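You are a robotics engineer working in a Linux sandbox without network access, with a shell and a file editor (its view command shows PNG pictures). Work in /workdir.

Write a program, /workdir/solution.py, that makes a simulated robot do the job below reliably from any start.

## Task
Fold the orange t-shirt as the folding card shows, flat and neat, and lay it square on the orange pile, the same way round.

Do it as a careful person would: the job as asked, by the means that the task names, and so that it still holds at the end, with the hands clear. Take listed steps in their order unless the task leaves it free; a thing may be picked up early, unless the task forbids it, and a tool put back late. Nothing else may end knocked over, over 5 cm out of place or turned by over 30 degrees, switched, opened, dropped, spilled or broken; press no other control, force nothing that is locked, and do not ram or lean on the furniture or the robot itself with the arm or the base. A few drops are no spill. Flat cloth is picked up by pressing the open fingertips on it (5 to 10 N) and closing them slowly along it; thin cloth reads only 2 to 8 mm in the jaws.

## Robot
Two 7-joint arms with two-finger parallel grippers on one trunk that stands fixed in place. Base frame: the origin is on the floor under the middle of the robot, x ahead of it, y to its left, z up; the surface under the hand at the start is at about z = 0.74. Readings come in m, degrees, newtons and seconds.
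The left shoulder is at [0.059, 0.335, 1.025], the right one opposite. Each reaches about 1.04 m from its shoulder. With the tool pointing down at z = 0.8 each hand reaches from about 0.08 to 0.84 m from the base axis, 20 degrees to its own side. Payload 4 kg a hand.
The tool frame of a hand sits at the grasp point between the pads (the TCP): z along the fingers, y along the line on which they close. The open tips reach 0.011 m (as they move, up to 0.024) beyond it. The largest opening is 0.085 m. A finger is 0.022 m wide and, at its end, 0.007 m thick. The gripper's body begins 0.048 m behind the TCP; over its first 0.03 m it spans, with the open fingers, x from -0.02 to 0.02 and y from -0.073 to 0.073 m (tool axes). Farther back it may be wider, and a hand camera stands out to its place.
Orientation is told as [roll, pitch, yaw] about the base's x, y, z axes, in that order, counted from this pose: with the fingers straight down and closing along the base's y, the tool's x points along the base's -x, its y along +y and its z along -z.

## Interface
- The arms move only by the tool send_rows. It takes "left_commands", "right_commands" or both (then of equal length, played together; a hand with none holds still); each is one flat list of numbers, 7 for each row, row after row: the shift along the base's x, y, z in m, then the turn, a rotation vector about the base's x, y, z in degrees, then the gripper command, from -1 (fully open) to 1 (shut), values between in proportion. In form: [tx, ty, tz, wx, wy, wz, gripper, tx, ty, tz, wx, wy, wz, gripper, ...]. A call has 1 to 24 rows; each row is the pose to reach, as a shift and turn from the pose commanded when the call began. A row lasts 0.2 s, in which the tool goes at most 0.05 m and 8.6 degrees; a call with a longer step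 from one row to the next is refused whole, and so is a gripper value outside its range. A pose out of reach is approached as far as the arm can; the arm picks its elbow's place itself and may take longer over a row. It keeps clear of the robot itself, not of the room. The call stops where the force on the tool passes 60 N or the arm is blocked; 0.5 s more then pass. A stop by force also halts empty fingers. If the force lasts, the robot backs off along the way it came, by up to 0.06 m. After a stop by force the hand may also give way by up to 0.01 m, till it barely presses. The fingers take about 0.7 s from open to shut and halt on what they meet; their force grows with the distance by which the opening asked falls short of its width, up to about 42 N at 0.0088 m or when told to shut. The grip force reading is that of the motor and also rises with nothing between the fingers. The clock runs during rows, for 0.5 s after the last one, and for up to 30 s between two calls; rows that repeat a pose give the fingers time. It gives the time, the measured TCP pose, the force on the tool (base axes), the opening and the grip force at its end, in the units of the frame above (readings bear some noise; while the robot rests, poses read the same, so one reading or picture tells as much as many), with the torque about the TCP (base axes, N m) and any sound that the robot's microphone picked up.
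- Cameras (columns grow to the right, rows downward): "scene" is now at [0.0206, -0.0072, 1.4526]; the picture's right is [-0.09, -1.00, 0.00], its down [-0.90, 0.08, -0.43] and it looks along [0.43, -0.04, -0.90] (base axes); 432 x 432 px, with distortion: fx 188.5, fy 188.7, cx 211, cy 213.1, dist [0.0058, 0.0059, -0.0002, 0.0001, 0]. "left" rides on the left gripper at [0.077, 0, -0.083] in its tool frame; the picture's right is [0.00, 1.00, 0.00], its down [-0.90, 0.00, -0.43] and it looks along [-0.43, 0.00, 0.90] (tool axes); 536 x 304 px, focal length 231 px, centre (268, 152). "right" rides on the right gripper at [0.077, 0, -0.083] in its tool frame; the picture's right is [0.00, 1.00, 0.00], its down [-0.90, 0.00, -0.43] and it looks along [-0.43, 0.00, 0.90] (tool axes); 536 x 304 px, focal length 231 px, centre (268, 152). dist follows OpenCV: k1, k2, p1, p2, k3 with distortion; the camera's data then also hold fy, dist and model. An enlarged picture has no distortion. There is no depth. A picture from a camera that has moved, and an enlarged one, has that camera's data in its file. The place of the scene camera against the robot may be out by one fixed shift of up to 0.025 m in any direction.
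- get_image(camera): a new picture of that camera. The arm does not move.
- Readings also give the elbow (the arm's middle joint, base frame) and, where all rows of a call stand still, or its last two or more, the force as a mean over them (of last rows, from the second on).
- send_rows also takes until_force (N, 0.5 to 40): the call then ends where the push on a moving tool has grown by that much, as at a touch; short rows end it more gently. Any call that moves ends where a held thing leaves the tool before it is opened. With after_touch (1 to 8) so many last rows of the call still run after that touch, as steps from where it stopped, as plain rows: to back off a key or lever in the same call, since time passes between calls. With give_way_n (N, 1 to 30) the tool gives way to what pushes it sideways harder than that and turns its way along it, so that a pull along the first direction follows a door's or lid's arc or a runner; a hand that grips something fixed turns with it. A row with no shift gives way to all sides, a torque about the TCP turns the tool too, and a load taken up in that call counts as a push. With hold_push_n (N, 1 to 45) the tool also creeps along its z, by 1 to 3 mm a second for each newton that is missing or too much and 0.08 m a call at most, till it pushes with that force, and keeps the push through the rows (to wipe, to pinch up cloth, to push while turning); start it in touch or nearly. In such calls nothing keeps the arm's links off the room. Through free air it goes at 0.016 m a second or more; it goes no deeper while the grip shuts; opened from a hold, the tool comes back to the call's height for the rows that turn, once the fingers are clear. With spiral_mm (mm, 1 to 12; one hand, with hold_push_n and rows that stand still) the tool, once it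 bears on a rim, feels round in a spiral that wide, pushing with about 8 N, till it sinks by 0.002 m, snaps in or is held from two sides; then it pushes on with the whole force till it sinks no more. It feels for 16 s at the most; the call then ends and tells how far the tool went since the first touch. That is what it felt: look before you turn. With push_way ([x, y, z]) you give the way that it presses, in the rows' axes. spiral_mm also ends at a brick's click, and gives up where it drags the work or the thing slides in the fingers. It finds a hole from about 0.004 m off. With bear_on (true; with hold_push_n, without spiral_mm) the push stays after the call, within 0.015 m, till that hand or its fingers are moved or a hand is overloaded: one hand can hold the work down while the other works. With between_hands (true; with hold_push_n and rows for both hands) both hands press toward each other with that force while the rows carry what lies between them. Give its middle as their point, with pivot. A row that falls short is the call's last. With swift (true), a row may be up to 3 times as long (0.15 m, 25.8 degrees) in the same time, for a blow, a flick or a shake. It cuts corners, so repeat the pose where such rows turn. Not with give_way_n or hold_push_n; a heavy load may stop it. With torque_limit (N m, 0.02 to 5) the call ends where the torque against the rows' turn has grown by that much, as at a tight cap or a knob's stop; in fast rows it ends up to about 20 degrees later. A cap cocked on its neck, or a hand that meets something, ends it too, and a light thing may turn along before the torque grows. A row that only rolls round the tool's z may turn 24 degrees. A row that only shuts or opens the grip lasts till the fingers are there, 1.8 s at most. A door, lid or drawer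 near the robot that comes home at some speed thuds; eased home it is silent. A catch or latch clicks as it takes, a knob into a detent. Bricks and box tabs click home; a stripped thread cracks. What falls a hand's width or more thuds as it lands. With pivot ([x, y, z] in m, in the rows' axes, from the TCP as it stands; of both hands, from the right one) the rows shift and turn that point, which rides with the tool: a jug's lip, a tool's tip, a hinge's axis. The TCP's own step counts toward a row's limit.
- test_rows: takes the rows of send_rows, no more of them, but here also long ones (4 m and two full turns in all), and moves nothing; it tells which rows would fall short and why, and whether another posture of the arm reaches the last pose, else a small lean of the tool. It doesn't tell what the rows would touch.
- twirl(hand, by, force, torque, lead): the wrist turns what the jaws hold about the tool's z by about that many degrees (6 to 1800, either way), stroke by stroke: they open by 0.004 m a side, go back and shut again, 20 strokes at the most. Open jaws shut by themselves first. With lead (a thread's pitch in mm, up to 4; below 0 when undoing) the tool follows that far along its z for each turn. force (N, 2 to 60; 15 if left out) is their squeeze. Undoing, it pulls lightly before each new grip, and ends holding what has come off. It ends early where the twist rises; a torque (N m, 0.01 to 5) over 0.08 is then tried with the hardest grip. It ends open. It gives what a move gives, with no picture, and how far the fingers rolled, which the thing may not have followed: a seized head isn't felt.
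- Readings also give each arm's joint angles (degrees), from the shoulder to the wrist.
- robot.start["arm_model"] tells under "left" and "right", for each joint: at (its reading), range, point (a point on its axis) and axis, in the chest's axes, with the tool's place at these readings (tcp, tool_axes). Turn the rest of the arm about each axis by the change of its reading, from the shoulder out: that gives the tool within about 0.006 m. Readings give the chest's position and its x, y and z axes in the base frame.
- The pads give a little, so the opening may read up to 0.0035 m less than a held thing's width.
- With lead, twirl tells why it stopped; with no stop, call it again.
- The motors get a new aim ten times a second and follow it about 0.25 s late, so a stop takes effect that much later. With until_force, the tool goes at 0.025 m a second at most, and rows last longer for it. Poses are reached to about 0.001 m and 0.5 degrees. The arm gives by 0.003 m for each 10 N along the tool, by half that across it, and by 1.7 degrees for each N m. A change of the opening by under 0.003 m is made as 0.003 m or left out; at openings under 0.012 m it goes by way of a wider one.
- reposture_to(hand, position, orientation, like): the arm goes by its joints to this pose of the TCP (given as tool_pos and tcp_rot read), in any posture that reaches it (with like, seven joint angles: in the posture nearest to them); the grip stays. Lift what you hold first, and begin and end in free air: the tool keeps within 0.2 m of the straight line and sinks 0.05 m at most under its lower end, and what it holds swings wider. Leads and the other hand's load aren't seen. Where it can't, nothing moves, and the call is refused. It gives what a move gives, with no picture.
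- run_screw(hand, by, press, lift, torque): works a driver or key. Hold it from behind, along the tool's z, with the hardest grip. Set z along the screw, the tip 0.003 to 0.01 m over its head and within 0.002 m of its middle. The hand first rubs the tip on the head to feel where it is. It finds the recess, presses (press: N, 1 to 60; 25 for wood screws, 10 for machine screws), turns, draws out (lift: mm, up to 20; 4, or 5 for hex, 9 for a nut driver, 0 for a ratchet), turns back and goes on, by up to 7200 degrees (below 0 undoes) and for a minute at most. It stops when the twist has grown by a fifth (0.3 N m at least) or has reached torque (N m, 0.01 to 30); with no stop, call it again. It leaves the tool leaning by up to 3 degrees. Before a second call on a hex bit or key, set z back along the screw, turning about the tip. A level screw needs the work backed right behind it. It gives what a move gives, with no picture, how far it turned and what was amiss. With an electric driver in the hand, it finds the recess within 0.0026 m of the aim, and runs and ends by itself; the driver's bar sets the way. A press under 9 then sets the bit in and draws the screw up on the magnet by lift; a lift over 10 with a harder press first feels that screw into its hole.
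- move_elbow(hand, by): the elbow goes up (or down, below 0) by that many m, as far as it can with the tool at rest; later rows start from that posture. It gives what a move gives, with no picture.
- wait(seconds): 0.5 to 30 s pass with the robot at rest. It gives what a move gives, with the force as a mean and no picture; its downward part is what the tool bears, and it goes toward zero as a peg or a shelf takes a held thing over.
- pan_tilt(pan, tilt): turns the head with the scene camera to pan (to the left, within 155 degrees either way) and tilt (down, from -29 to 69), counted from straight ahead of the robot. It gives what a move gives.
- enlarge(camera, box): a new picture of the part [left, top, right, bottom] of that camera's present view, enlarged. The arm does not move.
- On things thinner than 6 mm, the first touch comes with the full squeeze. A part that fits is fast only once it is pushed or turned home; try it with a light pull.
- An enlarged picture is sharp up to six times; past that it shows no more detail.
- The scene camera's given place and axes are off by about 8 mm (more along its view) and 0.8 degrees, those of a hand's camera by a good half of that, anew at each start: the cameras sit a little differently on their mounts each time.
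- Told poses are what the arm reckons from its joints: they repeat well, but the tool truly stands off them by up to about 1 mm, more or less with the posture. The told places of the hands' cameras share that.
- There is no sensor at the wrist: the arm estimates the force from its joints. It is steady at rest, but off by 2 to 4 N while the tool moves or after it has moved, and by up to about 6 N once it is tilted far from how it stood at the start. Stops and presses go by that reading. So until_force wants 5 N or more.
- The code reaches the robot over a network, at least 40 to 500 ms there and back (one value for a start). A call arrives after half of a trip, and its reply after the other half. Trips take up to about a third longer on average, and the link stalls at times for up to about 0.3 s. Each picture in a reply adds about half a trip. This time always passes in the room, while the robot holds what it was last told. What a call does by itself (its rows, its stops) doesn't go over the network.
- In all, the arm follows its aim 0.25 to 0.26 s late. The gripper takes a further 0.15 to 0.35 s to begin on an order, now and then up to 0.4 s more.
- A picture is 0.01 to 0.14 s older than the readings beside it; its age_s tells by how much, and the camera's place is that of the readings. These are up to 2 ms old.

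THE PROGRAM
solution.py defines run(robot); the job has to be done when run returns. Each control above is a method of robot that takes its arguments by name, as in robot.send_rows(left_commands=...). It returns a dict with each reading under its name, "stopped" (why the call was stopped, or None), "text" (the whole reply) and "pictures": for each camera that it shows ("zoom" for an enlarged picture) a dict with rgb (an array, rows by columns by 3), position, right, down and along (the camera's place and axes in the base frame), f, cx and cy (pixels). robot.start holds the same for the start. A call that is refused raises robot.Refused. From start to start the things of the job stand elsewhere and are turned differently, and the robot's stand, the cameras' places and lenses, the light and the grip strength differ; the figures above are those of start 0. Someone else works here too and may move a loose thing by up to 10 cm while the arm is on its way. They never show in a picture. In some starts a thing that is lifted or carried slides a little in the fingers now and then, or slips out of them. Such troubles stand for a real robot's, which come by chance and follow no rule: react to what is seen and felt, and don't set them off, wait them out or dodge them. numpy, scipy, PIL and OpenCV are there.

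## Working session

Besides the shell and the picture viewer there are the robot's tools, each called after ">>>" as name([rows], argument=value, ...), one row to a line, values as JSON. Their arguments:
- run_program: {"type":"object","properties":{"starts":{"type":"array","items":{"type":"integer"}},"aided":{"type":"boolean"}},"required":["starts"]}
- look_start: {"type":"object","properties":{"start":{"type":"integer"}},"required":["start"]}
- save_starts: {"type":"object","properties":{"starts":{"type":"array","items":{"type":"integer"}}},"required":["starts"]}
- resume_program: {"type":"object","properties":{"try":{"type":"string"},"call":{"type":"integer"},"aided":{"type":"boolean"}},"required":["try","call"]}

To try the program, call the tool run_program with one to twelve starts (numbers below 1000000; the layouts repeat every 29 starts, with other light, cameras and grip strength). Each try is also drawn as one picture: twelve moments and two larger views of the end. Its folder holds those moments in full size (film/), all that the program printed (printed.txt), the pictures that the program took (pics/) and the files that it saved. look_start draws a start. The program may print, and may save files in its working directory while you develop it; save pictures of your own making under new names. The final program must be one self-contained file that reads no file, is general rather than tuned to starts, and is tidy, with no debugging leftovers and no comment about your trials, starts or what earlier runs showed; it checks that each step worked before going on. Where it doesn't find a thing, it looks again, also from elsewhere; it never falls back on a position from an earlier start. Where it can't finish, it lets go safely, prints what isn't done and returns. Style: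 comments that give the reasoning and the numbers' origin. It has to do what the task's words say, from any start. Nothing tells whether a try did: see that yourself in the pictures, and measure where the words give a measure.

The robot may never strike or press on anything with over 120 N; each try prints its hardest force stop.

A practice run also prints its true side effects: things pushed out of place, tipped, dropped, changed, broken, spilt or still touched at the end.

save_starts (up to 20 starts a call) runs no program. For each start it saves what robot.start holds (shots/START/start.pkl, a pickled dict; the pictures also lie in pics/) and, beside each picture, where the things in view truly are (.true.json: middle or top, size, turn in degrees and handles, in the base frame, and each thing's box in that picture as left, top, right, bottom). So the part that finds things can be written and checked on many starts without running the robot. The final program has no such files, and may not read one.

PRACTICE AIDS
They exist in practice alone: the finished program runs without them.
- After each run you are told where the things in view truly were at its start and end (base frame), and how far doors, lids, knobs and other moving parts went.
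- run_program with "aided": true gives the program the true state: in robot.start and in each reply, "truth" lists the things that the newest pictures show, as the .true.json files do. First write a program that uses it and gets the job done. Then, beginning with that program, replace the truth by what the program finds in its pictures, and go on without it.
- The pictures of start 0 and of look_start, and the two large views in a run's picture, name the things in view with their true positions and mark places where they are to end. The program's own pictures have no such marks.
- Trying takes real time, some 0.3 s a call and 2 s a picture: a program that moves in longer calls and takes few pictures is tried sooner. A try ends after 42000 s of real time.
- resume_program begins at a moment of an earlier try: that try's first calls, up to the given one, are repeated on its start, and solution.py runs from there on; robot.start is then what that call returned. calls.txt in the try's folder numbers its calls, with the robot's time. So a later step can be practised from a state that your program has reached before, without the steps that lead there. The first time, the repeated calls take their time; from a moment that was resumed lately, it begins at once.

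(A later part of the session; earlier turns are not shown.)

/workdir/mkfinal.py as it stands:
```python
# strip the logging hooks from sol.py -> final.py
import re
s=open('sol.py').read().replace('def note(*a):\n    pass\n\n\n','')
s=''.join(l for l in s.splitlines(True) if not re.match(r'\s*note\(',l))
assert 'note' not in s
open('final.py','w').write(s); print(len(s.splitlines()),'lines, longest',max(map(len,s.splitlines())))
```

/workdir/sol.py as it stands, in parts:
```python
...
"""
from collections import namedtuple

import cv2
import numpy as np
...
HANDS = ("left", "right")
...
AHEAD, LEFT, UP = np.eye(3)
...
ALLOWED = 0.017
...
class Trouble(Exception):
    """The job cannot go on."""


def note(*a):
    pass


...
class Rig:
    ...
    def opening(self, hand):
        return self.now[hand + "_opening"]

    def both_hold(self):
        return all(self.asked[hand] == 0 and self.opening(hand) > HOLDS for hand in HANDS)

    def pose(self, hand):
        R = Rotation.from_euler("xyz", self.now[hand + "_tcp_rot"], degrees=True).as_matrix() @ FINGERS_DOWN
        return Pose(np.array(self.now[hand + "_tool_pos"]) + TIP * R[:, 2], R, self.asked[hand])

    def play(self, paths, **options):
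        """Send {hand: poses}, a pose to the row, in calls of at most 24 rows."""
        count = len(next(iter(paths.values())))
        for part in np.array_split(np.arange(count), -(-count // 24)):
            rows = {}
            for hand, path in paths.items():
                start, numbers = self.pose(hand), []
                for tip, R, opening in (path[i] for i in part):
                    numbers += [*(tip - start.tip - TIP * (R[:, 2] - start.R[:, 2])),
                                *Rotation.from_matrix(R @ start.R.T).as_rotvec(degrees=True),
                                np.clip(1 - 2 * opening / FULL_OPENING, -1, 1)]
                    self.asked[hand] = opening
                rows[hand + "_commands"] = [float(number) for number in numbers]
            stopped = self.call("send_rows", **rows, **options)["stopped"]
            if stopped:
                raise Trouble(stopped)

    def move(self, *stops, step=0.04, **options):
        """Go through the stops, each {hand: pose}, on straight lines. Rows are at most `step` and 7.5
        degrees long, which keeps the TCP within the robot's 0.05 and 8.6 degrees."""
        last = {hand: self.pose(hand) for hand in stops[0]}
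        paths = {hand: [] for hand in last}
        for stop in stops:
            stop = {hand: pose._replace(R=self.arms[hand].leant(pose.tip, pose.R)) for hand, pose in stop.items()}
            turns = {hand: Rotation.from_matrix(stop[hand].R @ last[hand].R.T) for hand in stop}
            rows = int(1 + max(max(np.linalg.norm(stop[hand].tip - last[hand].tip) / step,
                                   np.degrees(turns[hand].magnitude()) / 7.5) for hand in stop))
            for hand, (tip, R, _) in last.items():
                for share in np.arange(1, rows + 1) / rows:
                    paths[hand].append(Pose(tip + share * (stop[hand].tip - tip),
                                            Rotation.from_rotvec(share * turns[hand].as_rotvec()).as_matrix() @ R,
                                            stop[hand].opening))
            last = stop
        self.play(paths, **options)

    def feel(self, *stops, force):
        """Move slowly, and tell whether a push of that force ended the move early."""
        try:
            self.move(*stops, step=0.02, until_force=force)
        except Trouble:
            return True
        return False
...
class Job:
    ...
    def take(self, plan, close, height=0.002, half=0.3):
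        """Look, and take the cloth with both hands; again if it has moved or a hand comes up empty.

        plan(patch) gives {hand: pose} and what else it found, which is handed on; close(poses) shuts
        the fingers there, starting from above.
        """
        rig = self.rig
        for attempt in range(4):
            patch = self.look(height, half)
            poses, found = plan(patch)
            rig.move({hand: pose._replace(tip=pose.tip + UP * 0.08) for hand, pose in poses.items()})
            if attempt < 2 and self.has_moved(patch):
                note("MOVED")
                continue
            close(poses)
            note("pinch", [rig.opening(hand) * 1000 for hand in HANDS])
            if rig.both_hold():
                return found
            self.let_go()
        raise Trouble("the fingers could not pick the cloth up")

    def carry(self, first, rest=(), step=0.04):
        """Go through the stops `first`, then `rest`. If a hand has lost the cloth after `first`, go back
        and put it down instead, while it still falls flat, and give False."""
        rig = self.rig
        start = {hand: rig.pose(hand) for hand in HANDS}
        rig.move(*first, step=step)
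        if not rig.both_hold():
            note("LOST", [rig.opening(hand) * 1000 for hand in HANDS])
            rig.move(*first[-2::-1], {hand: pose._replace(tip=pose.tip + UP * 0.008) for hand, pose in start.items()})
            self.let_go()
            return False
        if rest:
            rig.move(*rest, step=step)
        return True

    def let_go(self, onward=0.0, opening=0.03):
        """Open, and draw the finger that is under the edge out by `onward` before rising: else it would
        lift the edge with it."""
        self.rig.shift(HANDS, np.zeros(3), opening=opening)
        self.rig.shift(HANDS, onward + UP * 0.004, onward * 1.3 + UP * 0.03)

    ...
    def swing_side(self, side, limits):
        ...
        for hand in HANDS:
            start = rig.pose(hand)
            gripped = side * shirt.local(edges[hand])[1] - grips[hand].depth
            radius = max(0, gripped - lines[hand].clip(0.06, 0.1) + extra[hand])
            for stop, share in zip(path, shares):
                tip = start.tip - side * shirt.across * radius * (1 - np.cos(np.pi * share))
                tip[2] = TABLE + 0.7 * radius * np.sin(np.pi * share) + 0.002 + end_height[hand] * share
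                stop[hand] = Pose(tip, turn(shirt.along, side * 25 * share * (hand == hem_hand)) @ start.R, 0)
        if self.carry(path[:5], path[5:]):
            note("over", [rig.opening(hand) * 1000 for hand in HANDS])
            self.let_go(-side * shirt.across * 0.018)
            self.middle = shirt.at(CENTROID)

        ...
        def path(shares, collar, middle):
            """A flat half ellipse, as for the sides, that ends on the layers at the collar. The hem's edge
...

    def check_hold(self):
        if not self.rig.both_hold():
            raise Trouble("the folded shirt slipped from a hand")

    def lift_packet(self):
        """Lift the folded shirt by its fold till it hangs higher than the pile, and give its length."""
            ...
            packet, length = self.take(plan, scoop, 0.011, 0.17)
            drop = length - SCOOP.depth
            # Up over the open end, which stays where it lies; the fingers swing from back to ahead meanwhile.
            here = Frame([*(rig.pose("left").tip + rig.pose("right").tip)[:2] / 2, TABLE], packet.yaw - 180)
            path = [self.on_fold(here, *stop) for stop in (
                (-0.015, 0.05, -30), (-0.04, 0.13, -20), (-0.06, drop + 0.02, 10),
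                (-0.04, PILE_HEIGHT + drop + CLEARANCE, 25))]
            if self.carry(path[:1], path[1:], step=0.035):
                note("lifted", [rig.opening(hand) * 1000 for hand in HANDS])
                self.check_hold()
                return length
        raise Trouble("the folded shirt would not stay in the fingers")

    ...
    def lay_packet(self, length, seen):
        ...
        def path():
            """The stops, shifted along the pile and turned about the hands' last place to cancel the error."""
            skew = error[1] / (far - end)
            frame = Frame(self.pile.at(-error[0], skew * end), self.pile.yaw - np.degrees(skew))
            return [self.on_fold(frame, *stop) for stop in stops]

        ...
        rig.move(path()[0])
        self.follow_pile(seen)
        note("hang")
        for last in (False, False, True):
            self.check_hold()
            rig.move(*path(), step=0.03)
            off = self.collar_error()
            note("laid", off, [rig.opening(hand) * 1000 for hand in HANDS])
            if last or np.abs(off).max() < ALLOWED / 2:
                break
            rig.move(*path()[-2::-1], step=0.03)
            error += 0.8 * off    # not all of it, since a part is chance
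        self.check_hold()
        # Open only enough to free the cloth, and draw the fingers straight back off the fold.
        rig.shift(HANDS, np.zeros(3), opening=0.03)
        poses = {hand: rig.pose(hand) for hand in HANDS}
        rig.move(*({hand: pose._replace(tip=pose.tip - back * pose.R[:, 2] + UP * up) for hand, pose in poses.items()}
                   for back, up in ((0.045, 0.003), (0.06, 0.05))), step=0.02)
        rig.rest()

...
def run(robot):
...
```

View /workdir/v/a.png

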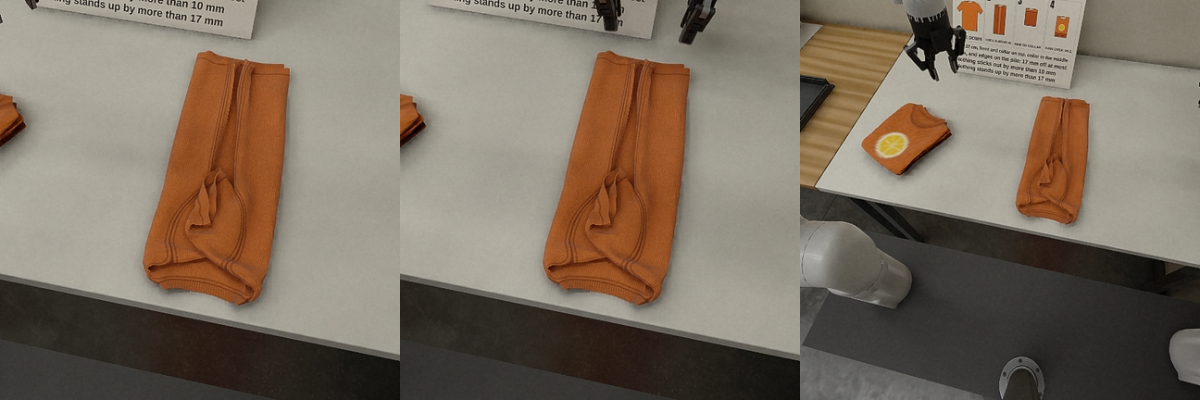

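```bash
cd /workdir && cp sol.py sol_028.py && python3 - <<'E'
s=open('sol.py').read()
def rep(a,b):
    global s
    assert s.count(a)==1,(s.count(a),a); s=s.replace(a,b)
rep('''    """The job cannot go on."""
''','''    """The job cannot go on."""


class Slip(Trouble):
    """The robot has ended a call because cloth left a hand."""
''')
rep('''                raise Trouble(stopped)

    def move(self, *stops, step=0.04, **options):
        """Go through the stops, each {hand: pose}, on straight lines. Rows are at most `step` and 7.5
        degrees long, which keeps the TCP within the robot's 0.05 and 8.6 degrees."""
''','''                raise (Slip if "left the tool" in stopped else Trouble)(stopped)

    def nearest(self, stops):
        """The index of the stop that the hands are nearest to."""
        return int(np.argmin([sum(np.linalg.norm(pose.tip - self.pose(hand).tip) for hand, pose in stop.items())
                              for stop in stops]))

    def move(self, *stops, step=0.04, halt_at_slip=False, **options):
        """Go through the stops, each {hand: pose}, on straight lines. Rows are at most `step` and 7.5
        degrees long, which keeps the TCP within the robot's 0.05 and 8.6 degrees. After a slip the move
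        is finished, unless the caller wants a halt and a hand is indeed empty."""
''')
rep('''            last = stop
        self.play(paths, **options)
''','''            last = stop
        try:
            self.play(paths, **options)
        except Slip:
            note("SLIP", [self.opening(hand) * 1000 for hand in HANDS])
            if self.both_hold() or not halt_at_slip:
                rows = [dict(zip(paths, poses)) for poses in zip(*paths.values())]
                self.move(*rows[self.nearest(rows):], step=step, halt_at_slip=halt_at_slip, **options)
''')
rep('''            close(poses)
            note("pinch", [rig.opening(hand) * 1000 for hand in HANDS])
            if rig.both_hold():
                return found
            self.let_go()
''','''            # Cloth that slips while the fingers shut is not held by all its layers, if at all.
            with suppress(Slip):
                close(poses)
                note("pinch", [rig.opening(hand) * 1000 for hand in HANDS])
                if rig.both_hold():
                    return found
            note("MISSED")
            self.let_go()
''')
rep("from collections import namedtuple\n","from collections import namedtuple\nfrom contextlib import suppress\n")
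i=s.index("    def carry("); j=s.index("    def let_go(")
s=s[:i]+'''    def carry(self, *legs, step=0.04):
        """Take the cloth through these lists of stops, checking the hold after each. If a hand loses it,
        go back the same way and put it down, so that it falls flat again, and give False."""
        rig = self.rig
        way = [{hand: rig.pose(hand)._replace(tip=rig.pose(hand).tip + UP * 0.008) for hand in HANDS}]
        for leg in legs:
            way += leg
            rig.move(*leg, step=step, halt_at_slip=True)
            if not rig.both_hold():
                note("LOST", [rig.opening(hand) * 1000 for hand in HANDS])
                rig.move(*way[max(0, rig.nearest(way) - 1)::-1])
                self.let_go()
                return False
        return True

'''+s[j:]
rep('''        if self.carry(path[:5], path[5:]):
''','''        # Past the top of the swing a flap that slips falls the right way, so there is no going back.
        if self.carry(path[:5]):
            rig.move(*path[5:])
''')
rep('''            if last or np.abs(off).max() < ALLOWED / 2:
                break
''','''            if last or np.abs(off).max() < ALLOWED / 2 or not rig.both_hold():
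                break
''')
rep('''since a part is chance
        self.check_hold()
''','''since a part is chance
''')
rep('''                note("lifted", [rig.opening(hand) * 1000 for hand in HANDS])
                self.check_hold()
''','''                note("lifted", [rig.opening(hand) * 1000 for hand in HANDS])
''')
rep('''    def check_hold(self):
        if not self.rig.both_hold():
            raise Trouble("the folded shirt slipped from a hand")

''','')
rep('''            self.check_hold()
            rig.move(*path(), step=0.03)
''','''            if not rig.both_hold():
                raise Trouble("the folded shirt slipped from a hand")
            rig.move(*path(), step=0.03)
''')
open('sol.py','w').write(s)
E
grep -n "check_hold\|self.carry" sol.py; python3 mkfinal.py
cat > t2.py <<'E'
# inject "left the tool" stops into the dry run
import sys,importlib,numpy as np,fake,solution
class F(fake.Fake):
    def __init__(s,n,S,at,lose): super().__init__(n,S); s.at=at; s.k=0; s.lose=lose; s.lost=False; s.hit=None
    def rd(s):
        r=super().rd()
        if s.lost and s.w['right']>0: s.lost=False
        if s.lost: r['right_opening']=0.0
        return r
    def send_rows(s,**kw):
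        both='left_commands' in kw and 'right_commands' in kw
        if both and kw['right_commands'][-1]==1:
            s.k+=1
            if s.k==s.at:
                n=max(1,len(kw['left_commands'])//14)*7; s.hit=(s.pinches,len(kw['left_commands'])//7)
                super().send_rows(**{k:v[:n] if k.endswith('commands') else v for k,v in kw.items()}); s.lost=s.lose
                return dict(s.rd(),stopped='stopped in row 3 (right hand): the held thing left the tool; x')
        return super().send_rows(**kw)
for at in range(1,21):
  for lose in (True,False):
    f=F(0,solution,at,lose); print(at,lose,end=' '); solution.run(f); print('   ',f.hit,'pinches',f.pinches)
E
cp final.py solution.py; python3 t2.py | paste - - | cut -c1-170; python3 fin.py 028 157,158,159,161,162,163,164,165,166,167,168 4 -2; python3 -c "
import cv2;a=cv2.imread('/workdir/v/a.png');cv2.imwrite('/workdir/v/a.png',cv2.resize(a,None,fx=0.7,fy=0.7,interpolation=cv2.INTER_AREA))"
```

```text
775:        if not self.carry([held(x0 + drop - 0.015, 0.066, 0, 0.1)],
894:        if self.carry(path[:5]):
972:        if not self.carry(path(np.linspace(0.08, 0.43, 6), *end), step=0.045):
1044:            if self.carry(path[:1], path[1:], step=0.035):
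1136 lines, longest 119
1 True The shirt is folded and lies square on its pile.	    (0, 4) pinches 5
1 False The shirt is folded and lies square on its pile.	    (0, 4) pinches 5
2 True The shirt is folded and lies square on its pile.	    (1, 2) pinches 6
2 False The shirt is folded and lies square on its pile.	    (1, 2) pinches 5
3 True The shirt is folded and lies square on its pile.	    (1, 13) pinches 6
3 False The shirt is folded and lies square on its pile.	    (1, 13) pinches 5
4 True The shirt is folded and lies square on its pile.	    (1, 22) pinches 5
4 False The shirt is folded and lies square on its pile.	    (1, 22) pinches 5
5 True The shirt is folded and lies square on its pile.	    (1, 4) pinches 5
5 False The shirt is folded and lies square on its pile.	    (1, 4) pinches 5
6 True The shirt is folded and lies square on its pile.	    (2, 5) pinches 6
6 False The shirt is folded and lies square on its pile.	    (2, 5) pinches 5
7 True The shirt is folded and lies square on its pile.	    (2, 7) pinches 5
7 False The shirt is folded and lies square on its pile.	    (2, 7) pinches 5
8 True The shirt is folded and lies square on its pile.	    (2, 4) pinches 5
8 False The shirt is folded and lies square on its pile.	    (2, 4) pinches 5
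9 True The shirt is folded and lies square on its pile.	    (3, 5) pinches 6
9 False The shirt is folded and lies square on its pile.	    (3, 5) pinches 5
10 True The shirt is folded and lies square on its pile.	    (3, 7) pinches 5
10 False The shirt is folded and lies square on its pile.	    (3, 7) pinches 5
11 True The shirt is folded and lies square on its pile.	    (3, 4) pinches 5
11 False The shirt is folded and lies square on its pile.	    (3, 4) pinches 5
12 True The shirt is folded and lies square on its pile.	    (4, 6) pinches 6
12 False The shirt is folded and lies square on its pile.	    (4, 6) pinches 5
13 True The shirt is folded and lies square on its pile.	    (4, 9) pinches 5
13 False The shirt is folded and lies square on its pile.	    (4, 9) pinches 5
14 True The shirt is folded and lies square on its pile.	    (4, 2) pinches 5
14 False The shirt is folded and lies square on its pile.	    (4, 2) pinches 5
15 True The shirt is folded and lies square on its pile.	    (5, 1) pinches 6
15 False The shirt is folded and lies square on its pile.	    (5, 1) pinches 5
16 True The shirt is folded and lies square on its pile.	    (5, 11) pinches 6
16 False The shirt is folded and lies square on its pile.	    (5, 11) pinches 5
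17 True Not done: turn it over onto the pile, pat it flat, have it lie square on the pile (the folded shirt slipped from a hand).	    (5, 12) pinches 5
17 False The shirt is folded and lies square on its pile.	    (5, 12) pinches 5
18 True The shirt is folded and lies square on its pile.	    (5, 11) pinches 5
18 False The shirt is folded and lies square on its pile.	    (5, 11) pinches 5
19 True The shirt is folded and lies square on its pile.	    None pinches 5
19 False The shirt is folded and lies square on its pile.	    None pinches 5
20 True The shirt is folded and lies square on its pile.	    None pinches 5
20 False The shirt is folded and lies square on its pile.	    None pinches 5
```

View /workdir/v/a.png

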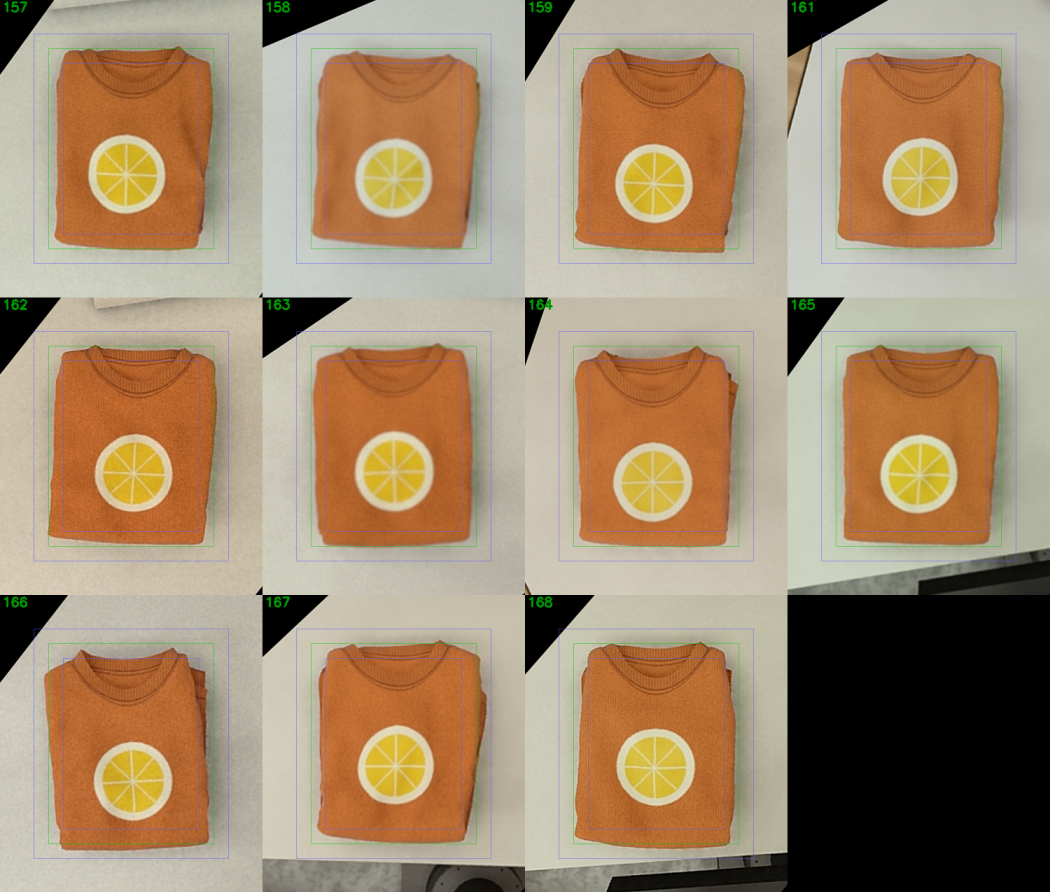

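```bash
cd /workdir && python3 mkfinal.py && cp final.py solution.py && wc -l solution.py && python3 fake.py 0 2>&1 | tail -15
```

```text
1136 lines, longest 119
1136 solution.py
The shirt is folded and lies square on its pile.
0 miny -0.388 gap 0.116 j7 158 t 155 pinches 5 cam 0.143 (4, 3)  r@5:0.002 q[ 60  59 -20  29  42  70 -11]
```

```bash
cd /workdir && sed -n 1,400p final.py
```

```text
"""Fold the orange t-shirt as its card shows and lay it on the orange pile.

The card reads: 1 face down, 2 sides and sleeves in, 3 hem to collar, 4 turn over, pile; 18 x 22 cm,
front and collar on top, size and edges 17 mm off at most. The shirt is found face up with its hem
to the robot. Both hands make each step together, from a fresh picture, and a picture after the step
tells whether it has to be made again. Lengths are in m, angles in degrees, forces in N.
"""
from collections import namedtuple
from contextlib import suppress

import cv2
import numpy as np
from scipy.ndimage import map_coordinates
from scipy.spatial.transform import Rotation

HANDS = ("left", "right")
SIDE = {"left": 1, "right": -1}
AHEAD, LEFT, UP = np.eye(3)

# From the robot's description. Hands are placed by their fingertips, since these meet the cloth.
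FINGERS_DOWN = np.diag([-1.0, 1.0, -1.0])           # the tool's axes at roll = pitch = yaw = 0
TABLE = 0.74
FULL_OPENING = 0.085
TIP = 0.024                                         # shut tips reach this far beyond the TCP,
TIP_RETREAT = 0.013                                 # wide open ones this much less
HALF_FINGER = 0.011                                 # half a finger's width
HAND_CAMERA = np.array([0.077, 0, -0.083 - TIP])    # from the fingertips, in tool axes

# From the arm model: the wrist lies 0.31 behind the TCP. Upper arm (0.42) and forearm (0.314) put it
# 0.24 to 0.734 from the shoulder within the elbow's range; some 0.02 is kept spare at either end.
WRIST = 0.31 + TIP
NEAREST, FARTHEST = 0.265, 0.715
# The third joint chooses the elbow's place: the right one keeps in, since a wall stands on that
# side, and the left one leans out to leave room when both hands work on the left.
ELBOW_LEAN = {"left": -20, "right": 5}

# The spread shirt's outline, measured flat, as (from the hem, from the middle line): hem, armpit,
# cuff, shoulder seam, collar tip, neck.
HALF_SHIRT = np.array([(0, 0), (0, 0.166), (0.258, 0.167), (0.248, 0.203), (0.337, 0.258),
                       (0.349, 0.245), (0.395, 0.165), (0.433, 0.072), (0.448, 0.054),
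                       (0.438, 0.04), (0.433, 0)])
LENGTH, NECK, HALF_BODY, COLLAR_TIP = 0.448, 0.433, 0.166, 0.054
CENTROID = 0.235    # that outline's centre of area, from the hem

# From the card: the folded shirt's length and width, and how far its edges may be off.
FOLDED = np.array([0.22, 0.18])
ALLOWED = 0.017
FOLD_LINE = FOLDED[1] / 2
# The pile is two folded shirts of 0.021 each.
PILE_HEIGHT = 0.042
CLEARANCE = 0.035   # of the hanging packet over it: room for the cloth to sag

# Pan and tilt of the head: the table's middle (twice, as the arms may hide it at first), then to
# either side and farther out.
HEAD_AIMS = ((12, 58), (12, 58), (-15, 55), (40, 55), (12, 42))

Pose = namedtuple("Pose", "tip R opening")

# A pinch straddles an edge: the inner finger lands on the cloth, `depth` inside the edge, the outer
# one on the table just outside, so that every layer ends between them. The hand tilts by about the
# cloth's thickness over the opening, to touch with both. More layers want a deeper bite.
Grip = namedtuple("Grip", "depth opening tilt thickness")
SHOULDER_GRIP = Grip(0.017, 0.025, 2, 0.002)
CORNER_GRIP = Grip(0.021, 0.026, 3, 0.002)
CUFF_GRIP = Grip(0.024, 0.030, 3, 0.002)
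HEM_GRIP = Grip(0.027, 0.031, 7, 0.004)
PINCH_FORCE = 6     # the task gives 5 to 10 for flat cloth
HOLDS = 0.0014      # thin cloth reads about 0.002 or more in the jaws, empty ones next to nothing

# The last fold is a loop some 0.035 high, which a pinch from above would crumple. So the hands, tilted
# and open wide, slide their lower fingers a little way under it; shut, they hold it `depth` deep. They
# stand `wide` off its middle, with the wrists rolled apart to clear each other.
Scoop = namedtuple("Scoop", "tilt opening under depth wide roll")
SCOOP = Scoop(tilt=35, opening=0.06, under=0.015, depth=0.045, wide=0.055, roll=28)


class Trouble(Exception):
    """The job cannot go on."""


class Slip(Trouble):
    """The robot has ended a call because cloth left a hand."""


# ---------------------------------------------------------------- geometry

def turn(axis, degrees):
    axis = np.asarray(axis, float)
    return Rotation.from_rotvec(axis / np.linalg.norm(axis) * np.radians(degrees)).as_matrix()


def upright(yaw):
    return turn(UP, yaw) @ FINGERS_DOWN


def closing_along(way, about):
    """Fingers down and closing along `way`; of the two such yaws, the one nearer to `about`."""
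    yaw = np.degrees(np.arctan2(way[1], way[0])) - 90
    return upright(about + (yaw - about + 90) % 180 - 90)


class Frame:
    """Level axes on a piece of cloth: `along` points to its collar, `across` to the left of that."""

    def __init__(self, origin, yaw):
        self.origin, self.yaw, self.R = np.array(origin, float), yaw, turn(UP, yaw)
        self.along, self.across = self.R[:, 0], self.R[:, 1]

    def at(self, along, across=0.0, up=0.0):
        return self.origin + np.stack(np.broadcast_arrays(along, across, up), -1) @ self.R.T

    def local(self, points):
        return (points - self.origin) @ self.R


def robust_fit(misfit, spread, scales):
    """The x that makes misfit(x) small, x being expected within `spread` of zero.

    Gauss-Newton with Cauchy weights: misfits beyond the scale count little, so wrinkles and hidden
    edges do not pull the fit. The scales go from coarse to fine. Neighbouring points of an outline
    err alike, so all of them together count as 100 independent ones.
    """
    spread = np.asarray(spread, float)
    x = np.zeros(len(spread))
    for scale in scales:
        for _ in range(5):
            r = misfit(x)
            slope = np.stack([(misfit(x + 0.02 * d) - r) / 0.02 for d in np.diag(spread)], 1)
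            weighted = slope.T * (100 / len(r) / (scale ** 2 + r ** 2))
            x = x - spread * np.linalg.solve(weighted @ slope + np.eye(len(x)), weighted @ r + x / spread)
    return x


# ------------------------------------------------------------------ seeing

class View:
    """A picture with its pinhole camera. Fine work uses enlarged ones, which have no distortion."""

    def __init__(self, picture):
        self.rgb = picture["rgb"]
        self.place = np.array(picture["position"], float)
        self.axes = np.array([picture[k] for k in ("right", "down", "along")], float)
        self.focal = np.array([picture["f"], picture.get("fy", picture["f"])])
        self.centre = np.array([picture["cx"], picture["cy"]])

    def corrected(self, error):
        """The same view with the mount's error (shift, then turn in rad; camera axes) put right."""
        view = object.__new__(View)
        view.__dict__.update(self.__dict__)
        view.place = self.place + error[:3] @ self.axes
        view.axes = Rotation.from_rotvec(error[3:]).as_matrix() @ self.axes
        return view

    def pixels(self, points):
        seen = (points - self.place) @ self.axes.T
        return seen[..., :2] / np.maximum(seen[..., 2:], 1e-3) * self.focal + self.centre

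    def points(self, pixels, z):
        """Where the pixels' rays meet the level plane at height z."""
        flat = (pixels - self.centre) / self.focal
        rays = flat @ self.axes[:2] + self.axes[2]
        return self.place + rays * ((z - self.place[2]) / rays[..., 2:])


# Ratios make the colours independent of the light. Cloth and print are both strongly saturated
# ((r - b) / r about 0.7); (g - b) / (r - b) is 0.4 for the cloth and 0.8 for the lemon on its front,
# with wood in between.
def is_orange(rgb):
    r, g, b = np.moveaxis(rgb.astype(np.float32), -1, 0)
    return (r - b > 0.47 * r) & (g - b < 0.52 * (r - b)) & (r > 25)


def is_yellow(rgb):
    r, g, b = np.moveaxis(rgb.astype(np.float32), -1, 0)
    return (r - b > 0.5 * r) & (g - b > 0.68 * (r - b)) & (r > 60)


class Plan:
    """A view redrawn as a map, a cell to the millimetre, of a square of the plane at height z."""

    CELL = 0.001

    def __init__(self, view, middle, half, z):
        self.middle, self.half, self.z = middle, half, z
        self.corner = np.asarray(middle[:2]) - half
        cells = np.arange(0, 2 * half, self.CELL)
        x, y = np.meshgrid(self.corner[0] + cells, self.corner[1] + cells, indexing="ij")
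        pixels = view.pixels(np.stack([x, y, np.full_like(x, z)], -1)).astype(np.float32)
        self.rgb = cv2.remap(cv2.GaussianBlur(view.rgb, (3, 3), 0.6), pixels, None, cv2.INTER_LINEAR)
        self.orange = cv2.morphologyEx(is_orange(self.rgb).astype(np.uint8), cv2.MORPH_OPEN, np.ones((3, 3)))

    def to_points(self, cells):
        flat = self.corner + np.asarray(cells) * self.CELL
        return np.concatenate([flat, np.full(flat.shape[:-1] + (1,), self.z)], -1)

    def things(self):
        """The pieces of orange cloth, largest first.

        Each grows from a core 0.025 inside the orange, which parts a sleeve from the pile that it
        touches. The least area, 0.015 m2, is well under a folded shirt's 0.04 and over that of the
        card's drawings.
        """
        solid = np.zeros_like(self.orange)
        rims, _ = cv2.findContours(self.orange, cv2.RETR_EXTERNAL, cv2.CHAIN_APPROX_NONE)
        cv2.drawContours(solid, rims, -1, 1, -1)
        cores = (cv2.distanceTransform(solid, cv2.DIST_L2, 5) * self.CELL > 0.025).astype(np.uint8)
        gap, owner = cv2.distanceTransformWithLabels(1 - cores, cv2.DIST_L2, 5)
        masks = ((owner == label) & (solid > 0) & (gap * self.CELL < 0.07) for label in np.unique(owner[cores > 0]))
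        found = [Patch(self, mask.astype(np.uint8)) for mask in masks if mask.sum() * self.CELL ** 2 > 0.015]
        return sorted(found, key=lambda patch: -patch.area)


class Patch:
    """One piece of cloth on a plan. `print` is the middle of the lemon, or None if the back is up."""

    def __init__(self, plan, mask):
        self.plan, self.mask = plan, mask
        cells = np.argwhere(mask)
        self.area = len(cells) * plan.CELL ** 2
        self.middle = plan.to_points(cells.mean(0))
        line = max(cv2.findContours(mask, cv2.RETR_EXTERNAL, cv2.CHAIN_APPROX_NONE)[0], key=len)
        self.outline = plan.to_points(line[:, 0, ::-1])
        self.field = plan.CELL * (cv2.distanceTransform(1 - mask, cv2.DIST_L2, 5)
                                  - cv2.distanceTransform(mask, cv2.DIST_L2, 5))
        # The lemon covers some 0.004 m2; a fifth of that is more than stray pixels make.
        yellow = np.argwhere(is_yellow(plan.rgb) & (self.field < -0.005))
        self.print_area = len(yellow) * plan.CELL ** 2
        self.print = plan.to_points(yellow.mean(0)) if self.print_area > 0.0008 else None

    def outside(self, points):
        """How far the points lie outside the outline (below zero: inside)."""
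        cells = (np.asarray(points)[..., :2] - self.plan.corner) / self.plan.CELL
        gaps = map_coordinates(self.field, cells.reshape(-1, 2).T, order=1, mode="nearest")
        return gaps.reshape(cells.shape[:-1])

    def farthest(self, way, near):
        """The corner that points in the direction `way`, on the outline around the point `near`."""
        gap = np.linalg.norm(self.outline - near, axis=1)
        rim = self.outline[gap < max(0.06, gap.min() + 0.02)]
        return rim[rim @ way > (rim @ way).max() - 0.002 * np.linalg.norm(way)].mean(0)

    def reach(self, start, way):
        """How far the cloth goes from `start` in the direction `way`."""
        steps = np.arange(0, 0.5, 0.0005)
        return steps[np.argmax(self.outside(start + steps[:, None] * way) > 0)]

    def sides(self, frame, *alongs):
        """The right and the left edge as `across` in the frame, averaged over these places along it."""
        return np.array([np.mean([side * self.reach(frame.at(along), side * frame.across) for along in alongs])
                         for side in (-1, 1)])


def collar_middle(patch, shirt):
    """Where across the shirt's frame the collar's two tips centre. A tip may be curled under, so
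    they are believed only as far as a spread shirt can be askew."""
    tips = [patch.farthest(shirt.along + 0.15 * side * shirt.across, shirt.at(LENGTH, side * COLLAR_TIP))
            for side in (1, -1)]
    return shirt.local(np.mean(tips, 0))[1].clip(-0.012, 0.012)


def find_neck(patch, frame):
    """(along, across) of the neck of a folded shirt that lies about on the frame, or None.

    The neck is a notch in the far edge: by HALF_SHIRT that steps up 0.01 between 0.04 and 0.05 to either
    side. The steps' sum is blind to a slant of the whole edge; a quarter of its full size is asked for.
    """
    across, middles = np.arange(-0.1, 0.1, 0.001), np.arange(-0.045, 0.045, 0.001)
    edge = np.array([0.05 + patch.reach(frame.at(0.05, place), frame.along) for place in across])

    def level(offset):
        return np.mean([np.interp(middles + offset + d, across, edge) for d in np.linspace(-0.004, 0.004, 5)], 0)

    steps = sum(np.minimum(level(side * 0.051) - level(side * 0.034), 0.01) for side in (1, -1))
    if steps.max() < 0.005:
        return None
    middle = middles[steps > steps.max() - 0.002].mean()
    return np.array([np.interp(middle, across, edge), middle])


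def table_edge(patch, shirt):
    """The x of the table's near edge: from the hem toward the robot, where the picture turns dark."""
    plan, start = patch.plan, shirt.at(0.03)
    row, column = ((start[:2] - plan.corner) / plan.CELL).astype(int).clip(20, len(plan.rgb) - 20)
    red = np.median(plan.rgb[row::-1, column - 20:column + 20, 0], 1)
    return start[0] - plan.CELL * np.argmax(np.r_[red < 0.6 * np.median(red[:20]), True])


def shirt_outline(right=-1.0, left=1.0):
    """Points on the shirt's outline, (along, across), with the sides folded in at `right`, `left`."""
    corners = np.vstack([HALF_SHIRT, HALF_SHIRT[-2::-1] * [1, -1]])
    run = np.r_[0, np.cumsum(np.linalg.norm(np.diff(corners, axis=0), axis=1))]
    along, across = (np.interp(np.arange(0, run[-1], 0.005), run, c) for c in corners.T)
    return along, across.clip(right, left)


def fit_shirt(patch, yaw, right=-1.0, left=1.0, hint=None):
    """The frame, from the middle of the hem, in which the shirt's outline best fits the patch.

    A rough fit starts from the patch's middle and `yaw`. The fine one leaves out sleeves and folded
    edges, which may lie anyhow, and is also made from the frame `hint`; the better of the two wins.
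    """
    along, across = shirt_outline(right, left)
    moments = cv2.moments(np.c_[along, across].astype(np.float32))
    middle = np.array([moments["m10"], moments["m01"], 0]) / moments["m00"]

    def misfit(frame, used):
        return patch.outside(frame.at(along[used], across[used]))

    def fitted(start, used, scales):
        def frame(x):
            centre = start.at(*middle) + [x[0], x[1], 0]
            return Frame(centre - turn(UP, start.yaw + x[2]) @ middle, start.yaw + x[2])
        return frame(robust_fit(lambda x: misfit(frame(x), used), [0.05, 0.05, 20], scales))

    rough = fitted(Frame([*patch.middle[:2], TABLE] - turn(UP, yaw) @ middle, yaw), slice(None), (0.03, 0.01))
    body = (across > right) & (across < left) & (np.abs(across) < 0.17)
    fits = [fitted(start, body, (0.008, 0.003)) for start in (rough, hint) if start is not None]
    return min(fits, key=lambda fit: np.abs(misfit(fit, body)).clip(0, 0.01).mean())


def fit_strip(patch, yaw, span):
    """The frame on the middle line of a straight-sided patch that points roughly at `yaw`, judged
    within `span` of its middle."""
    frame = Frame([*patch.middle[:2], TABLE], yaw)
    along = np.linspace(-span, span, 15)
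    for _ in range(3):
        slope, shift = np.polyfit(along, [patch.sides(frame, s).mean() for s in along], 1)
        frame = Frame(frame.at(0, shift), frame.yaw + np.degrees(slope))
    return frame


# ------------------------------------------------------------------ moving

class Arm:
    """One arm's kinematics, from the model that the robot gives."""

    def __init__(self, model, chest):
        self.angles = np.array(model["at"], float)
        self.points = np.array(model["point"]) + chest
        self.axes = np.array(model["axis"], float)
        self.limits = np.array(model["range"], float)
        self.tcp = np.array(model["tcp"]) + chest
        self.R = Rotation.from_matrix(np.array(model["tool_axes"]).T).as_matrix()
        self.shoulder = np.array([self.points[1][0], self.points[0][1], self.points[1][2]])

    def forward(self, angles):
        """The TCP, the tool's axes, and a point on each joint with its axis."""
        R, shift, points, axes = np.eye(3), np.zeros(3), [], []
        for point, axis, change in zip(self.points, self.axes, angles - self.angles):
            points.append(R @ point + shift)
            axes.append(R @ axis)
            step = turn(axes[-1], change)
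            R, shift = step @ R, step @ (shift - points[-1]) + points[-1]
        return R @ self.tcp + shift, R @ self.R, np.array(points), np.array(axes)

    def posture(self, side, tcp, R, lean):
        """Joint angles for a pose, elbow up and the third joint held at `lean` (damped least squares,
        begun from three rolls of the wrist, as only one may lie within its range)."""
        wrist = tcp - (WRIST - TIP) * R[:, 2] - self.shoulder
        heading = np.degrees(np.arctan2(wrist[1], wrist[0]))
        results = []
        for roll in (-120, 0, 120):
            angles = np.array([-side * heading, 30, lean, 90, 0, 60, roll])
            for _ in range(30):
                at, axes_now, points, axes = self.forward(angles)
                error = np.r_[tcp - at, 0.3 * Rotation.from_matrix(R @ axes_now.T).as_rotvec()]
                jacobian = np.vstack([np.cross(axes, at - points).T, 0.3 * axes.T])
                jacobian[:, 2] = 0
                step = jacobian.T @ np.linalg.solve(jacobian @ jacobian.T + 1e-4 * np.eye(6), error)
                step *= 0.3 / max(0.3, np.abs(step).max())
                angles = np.clip(angles + np.degrees(step), *self.limits.T)
            results.append((np.linalg.norm(error), angles))
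        return min(results, key=lambda result: result[0])[1]

    def strain(self, tip, R):
        """By how much this pose wants the wrist too near to the shoulder or too far from it."""
        distance = np.linalg.norm(tip - WRIST * R[:, 2] - self.shoulder)
        return max(NEAREST - distance, distance - FARTHEST, 0)

    def leant(self, tip, R, axis=None):
        """R, leant about the fingertips by as little as brings the pose within reach."""
        if axis is None:
            axis = np.cross(R[:, 2], tip - self.shoulder)
        options = (turn(axis, degrees) @ R for degrees in sorted(range(-60, 61), key=abs))
        return min(options, key=lambda option: self.strain(tip, option))


class Rig:
    """The robot in terms of fingertip poses and corrected views. A stopped move raises Trouble."""

    def __init__(self, robot):
        self.robot, self.now = robot, dict(robot.start)
        chest = np.array(self.now["chest position"])
        self.arms = {hand: Arm(self.now["arm_model"][hand], chest) for hand in HANDS}
        self.asked = {hand: self.opening(hand) for hand in HANDS}
        self.errors = {camera: np.zeros(6) for camera in ("scene",) + HANDS}
        self.scene = None

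    def call(self, name, **arguments):
        reply = getattr(self.robot, name)(**arguments)
```

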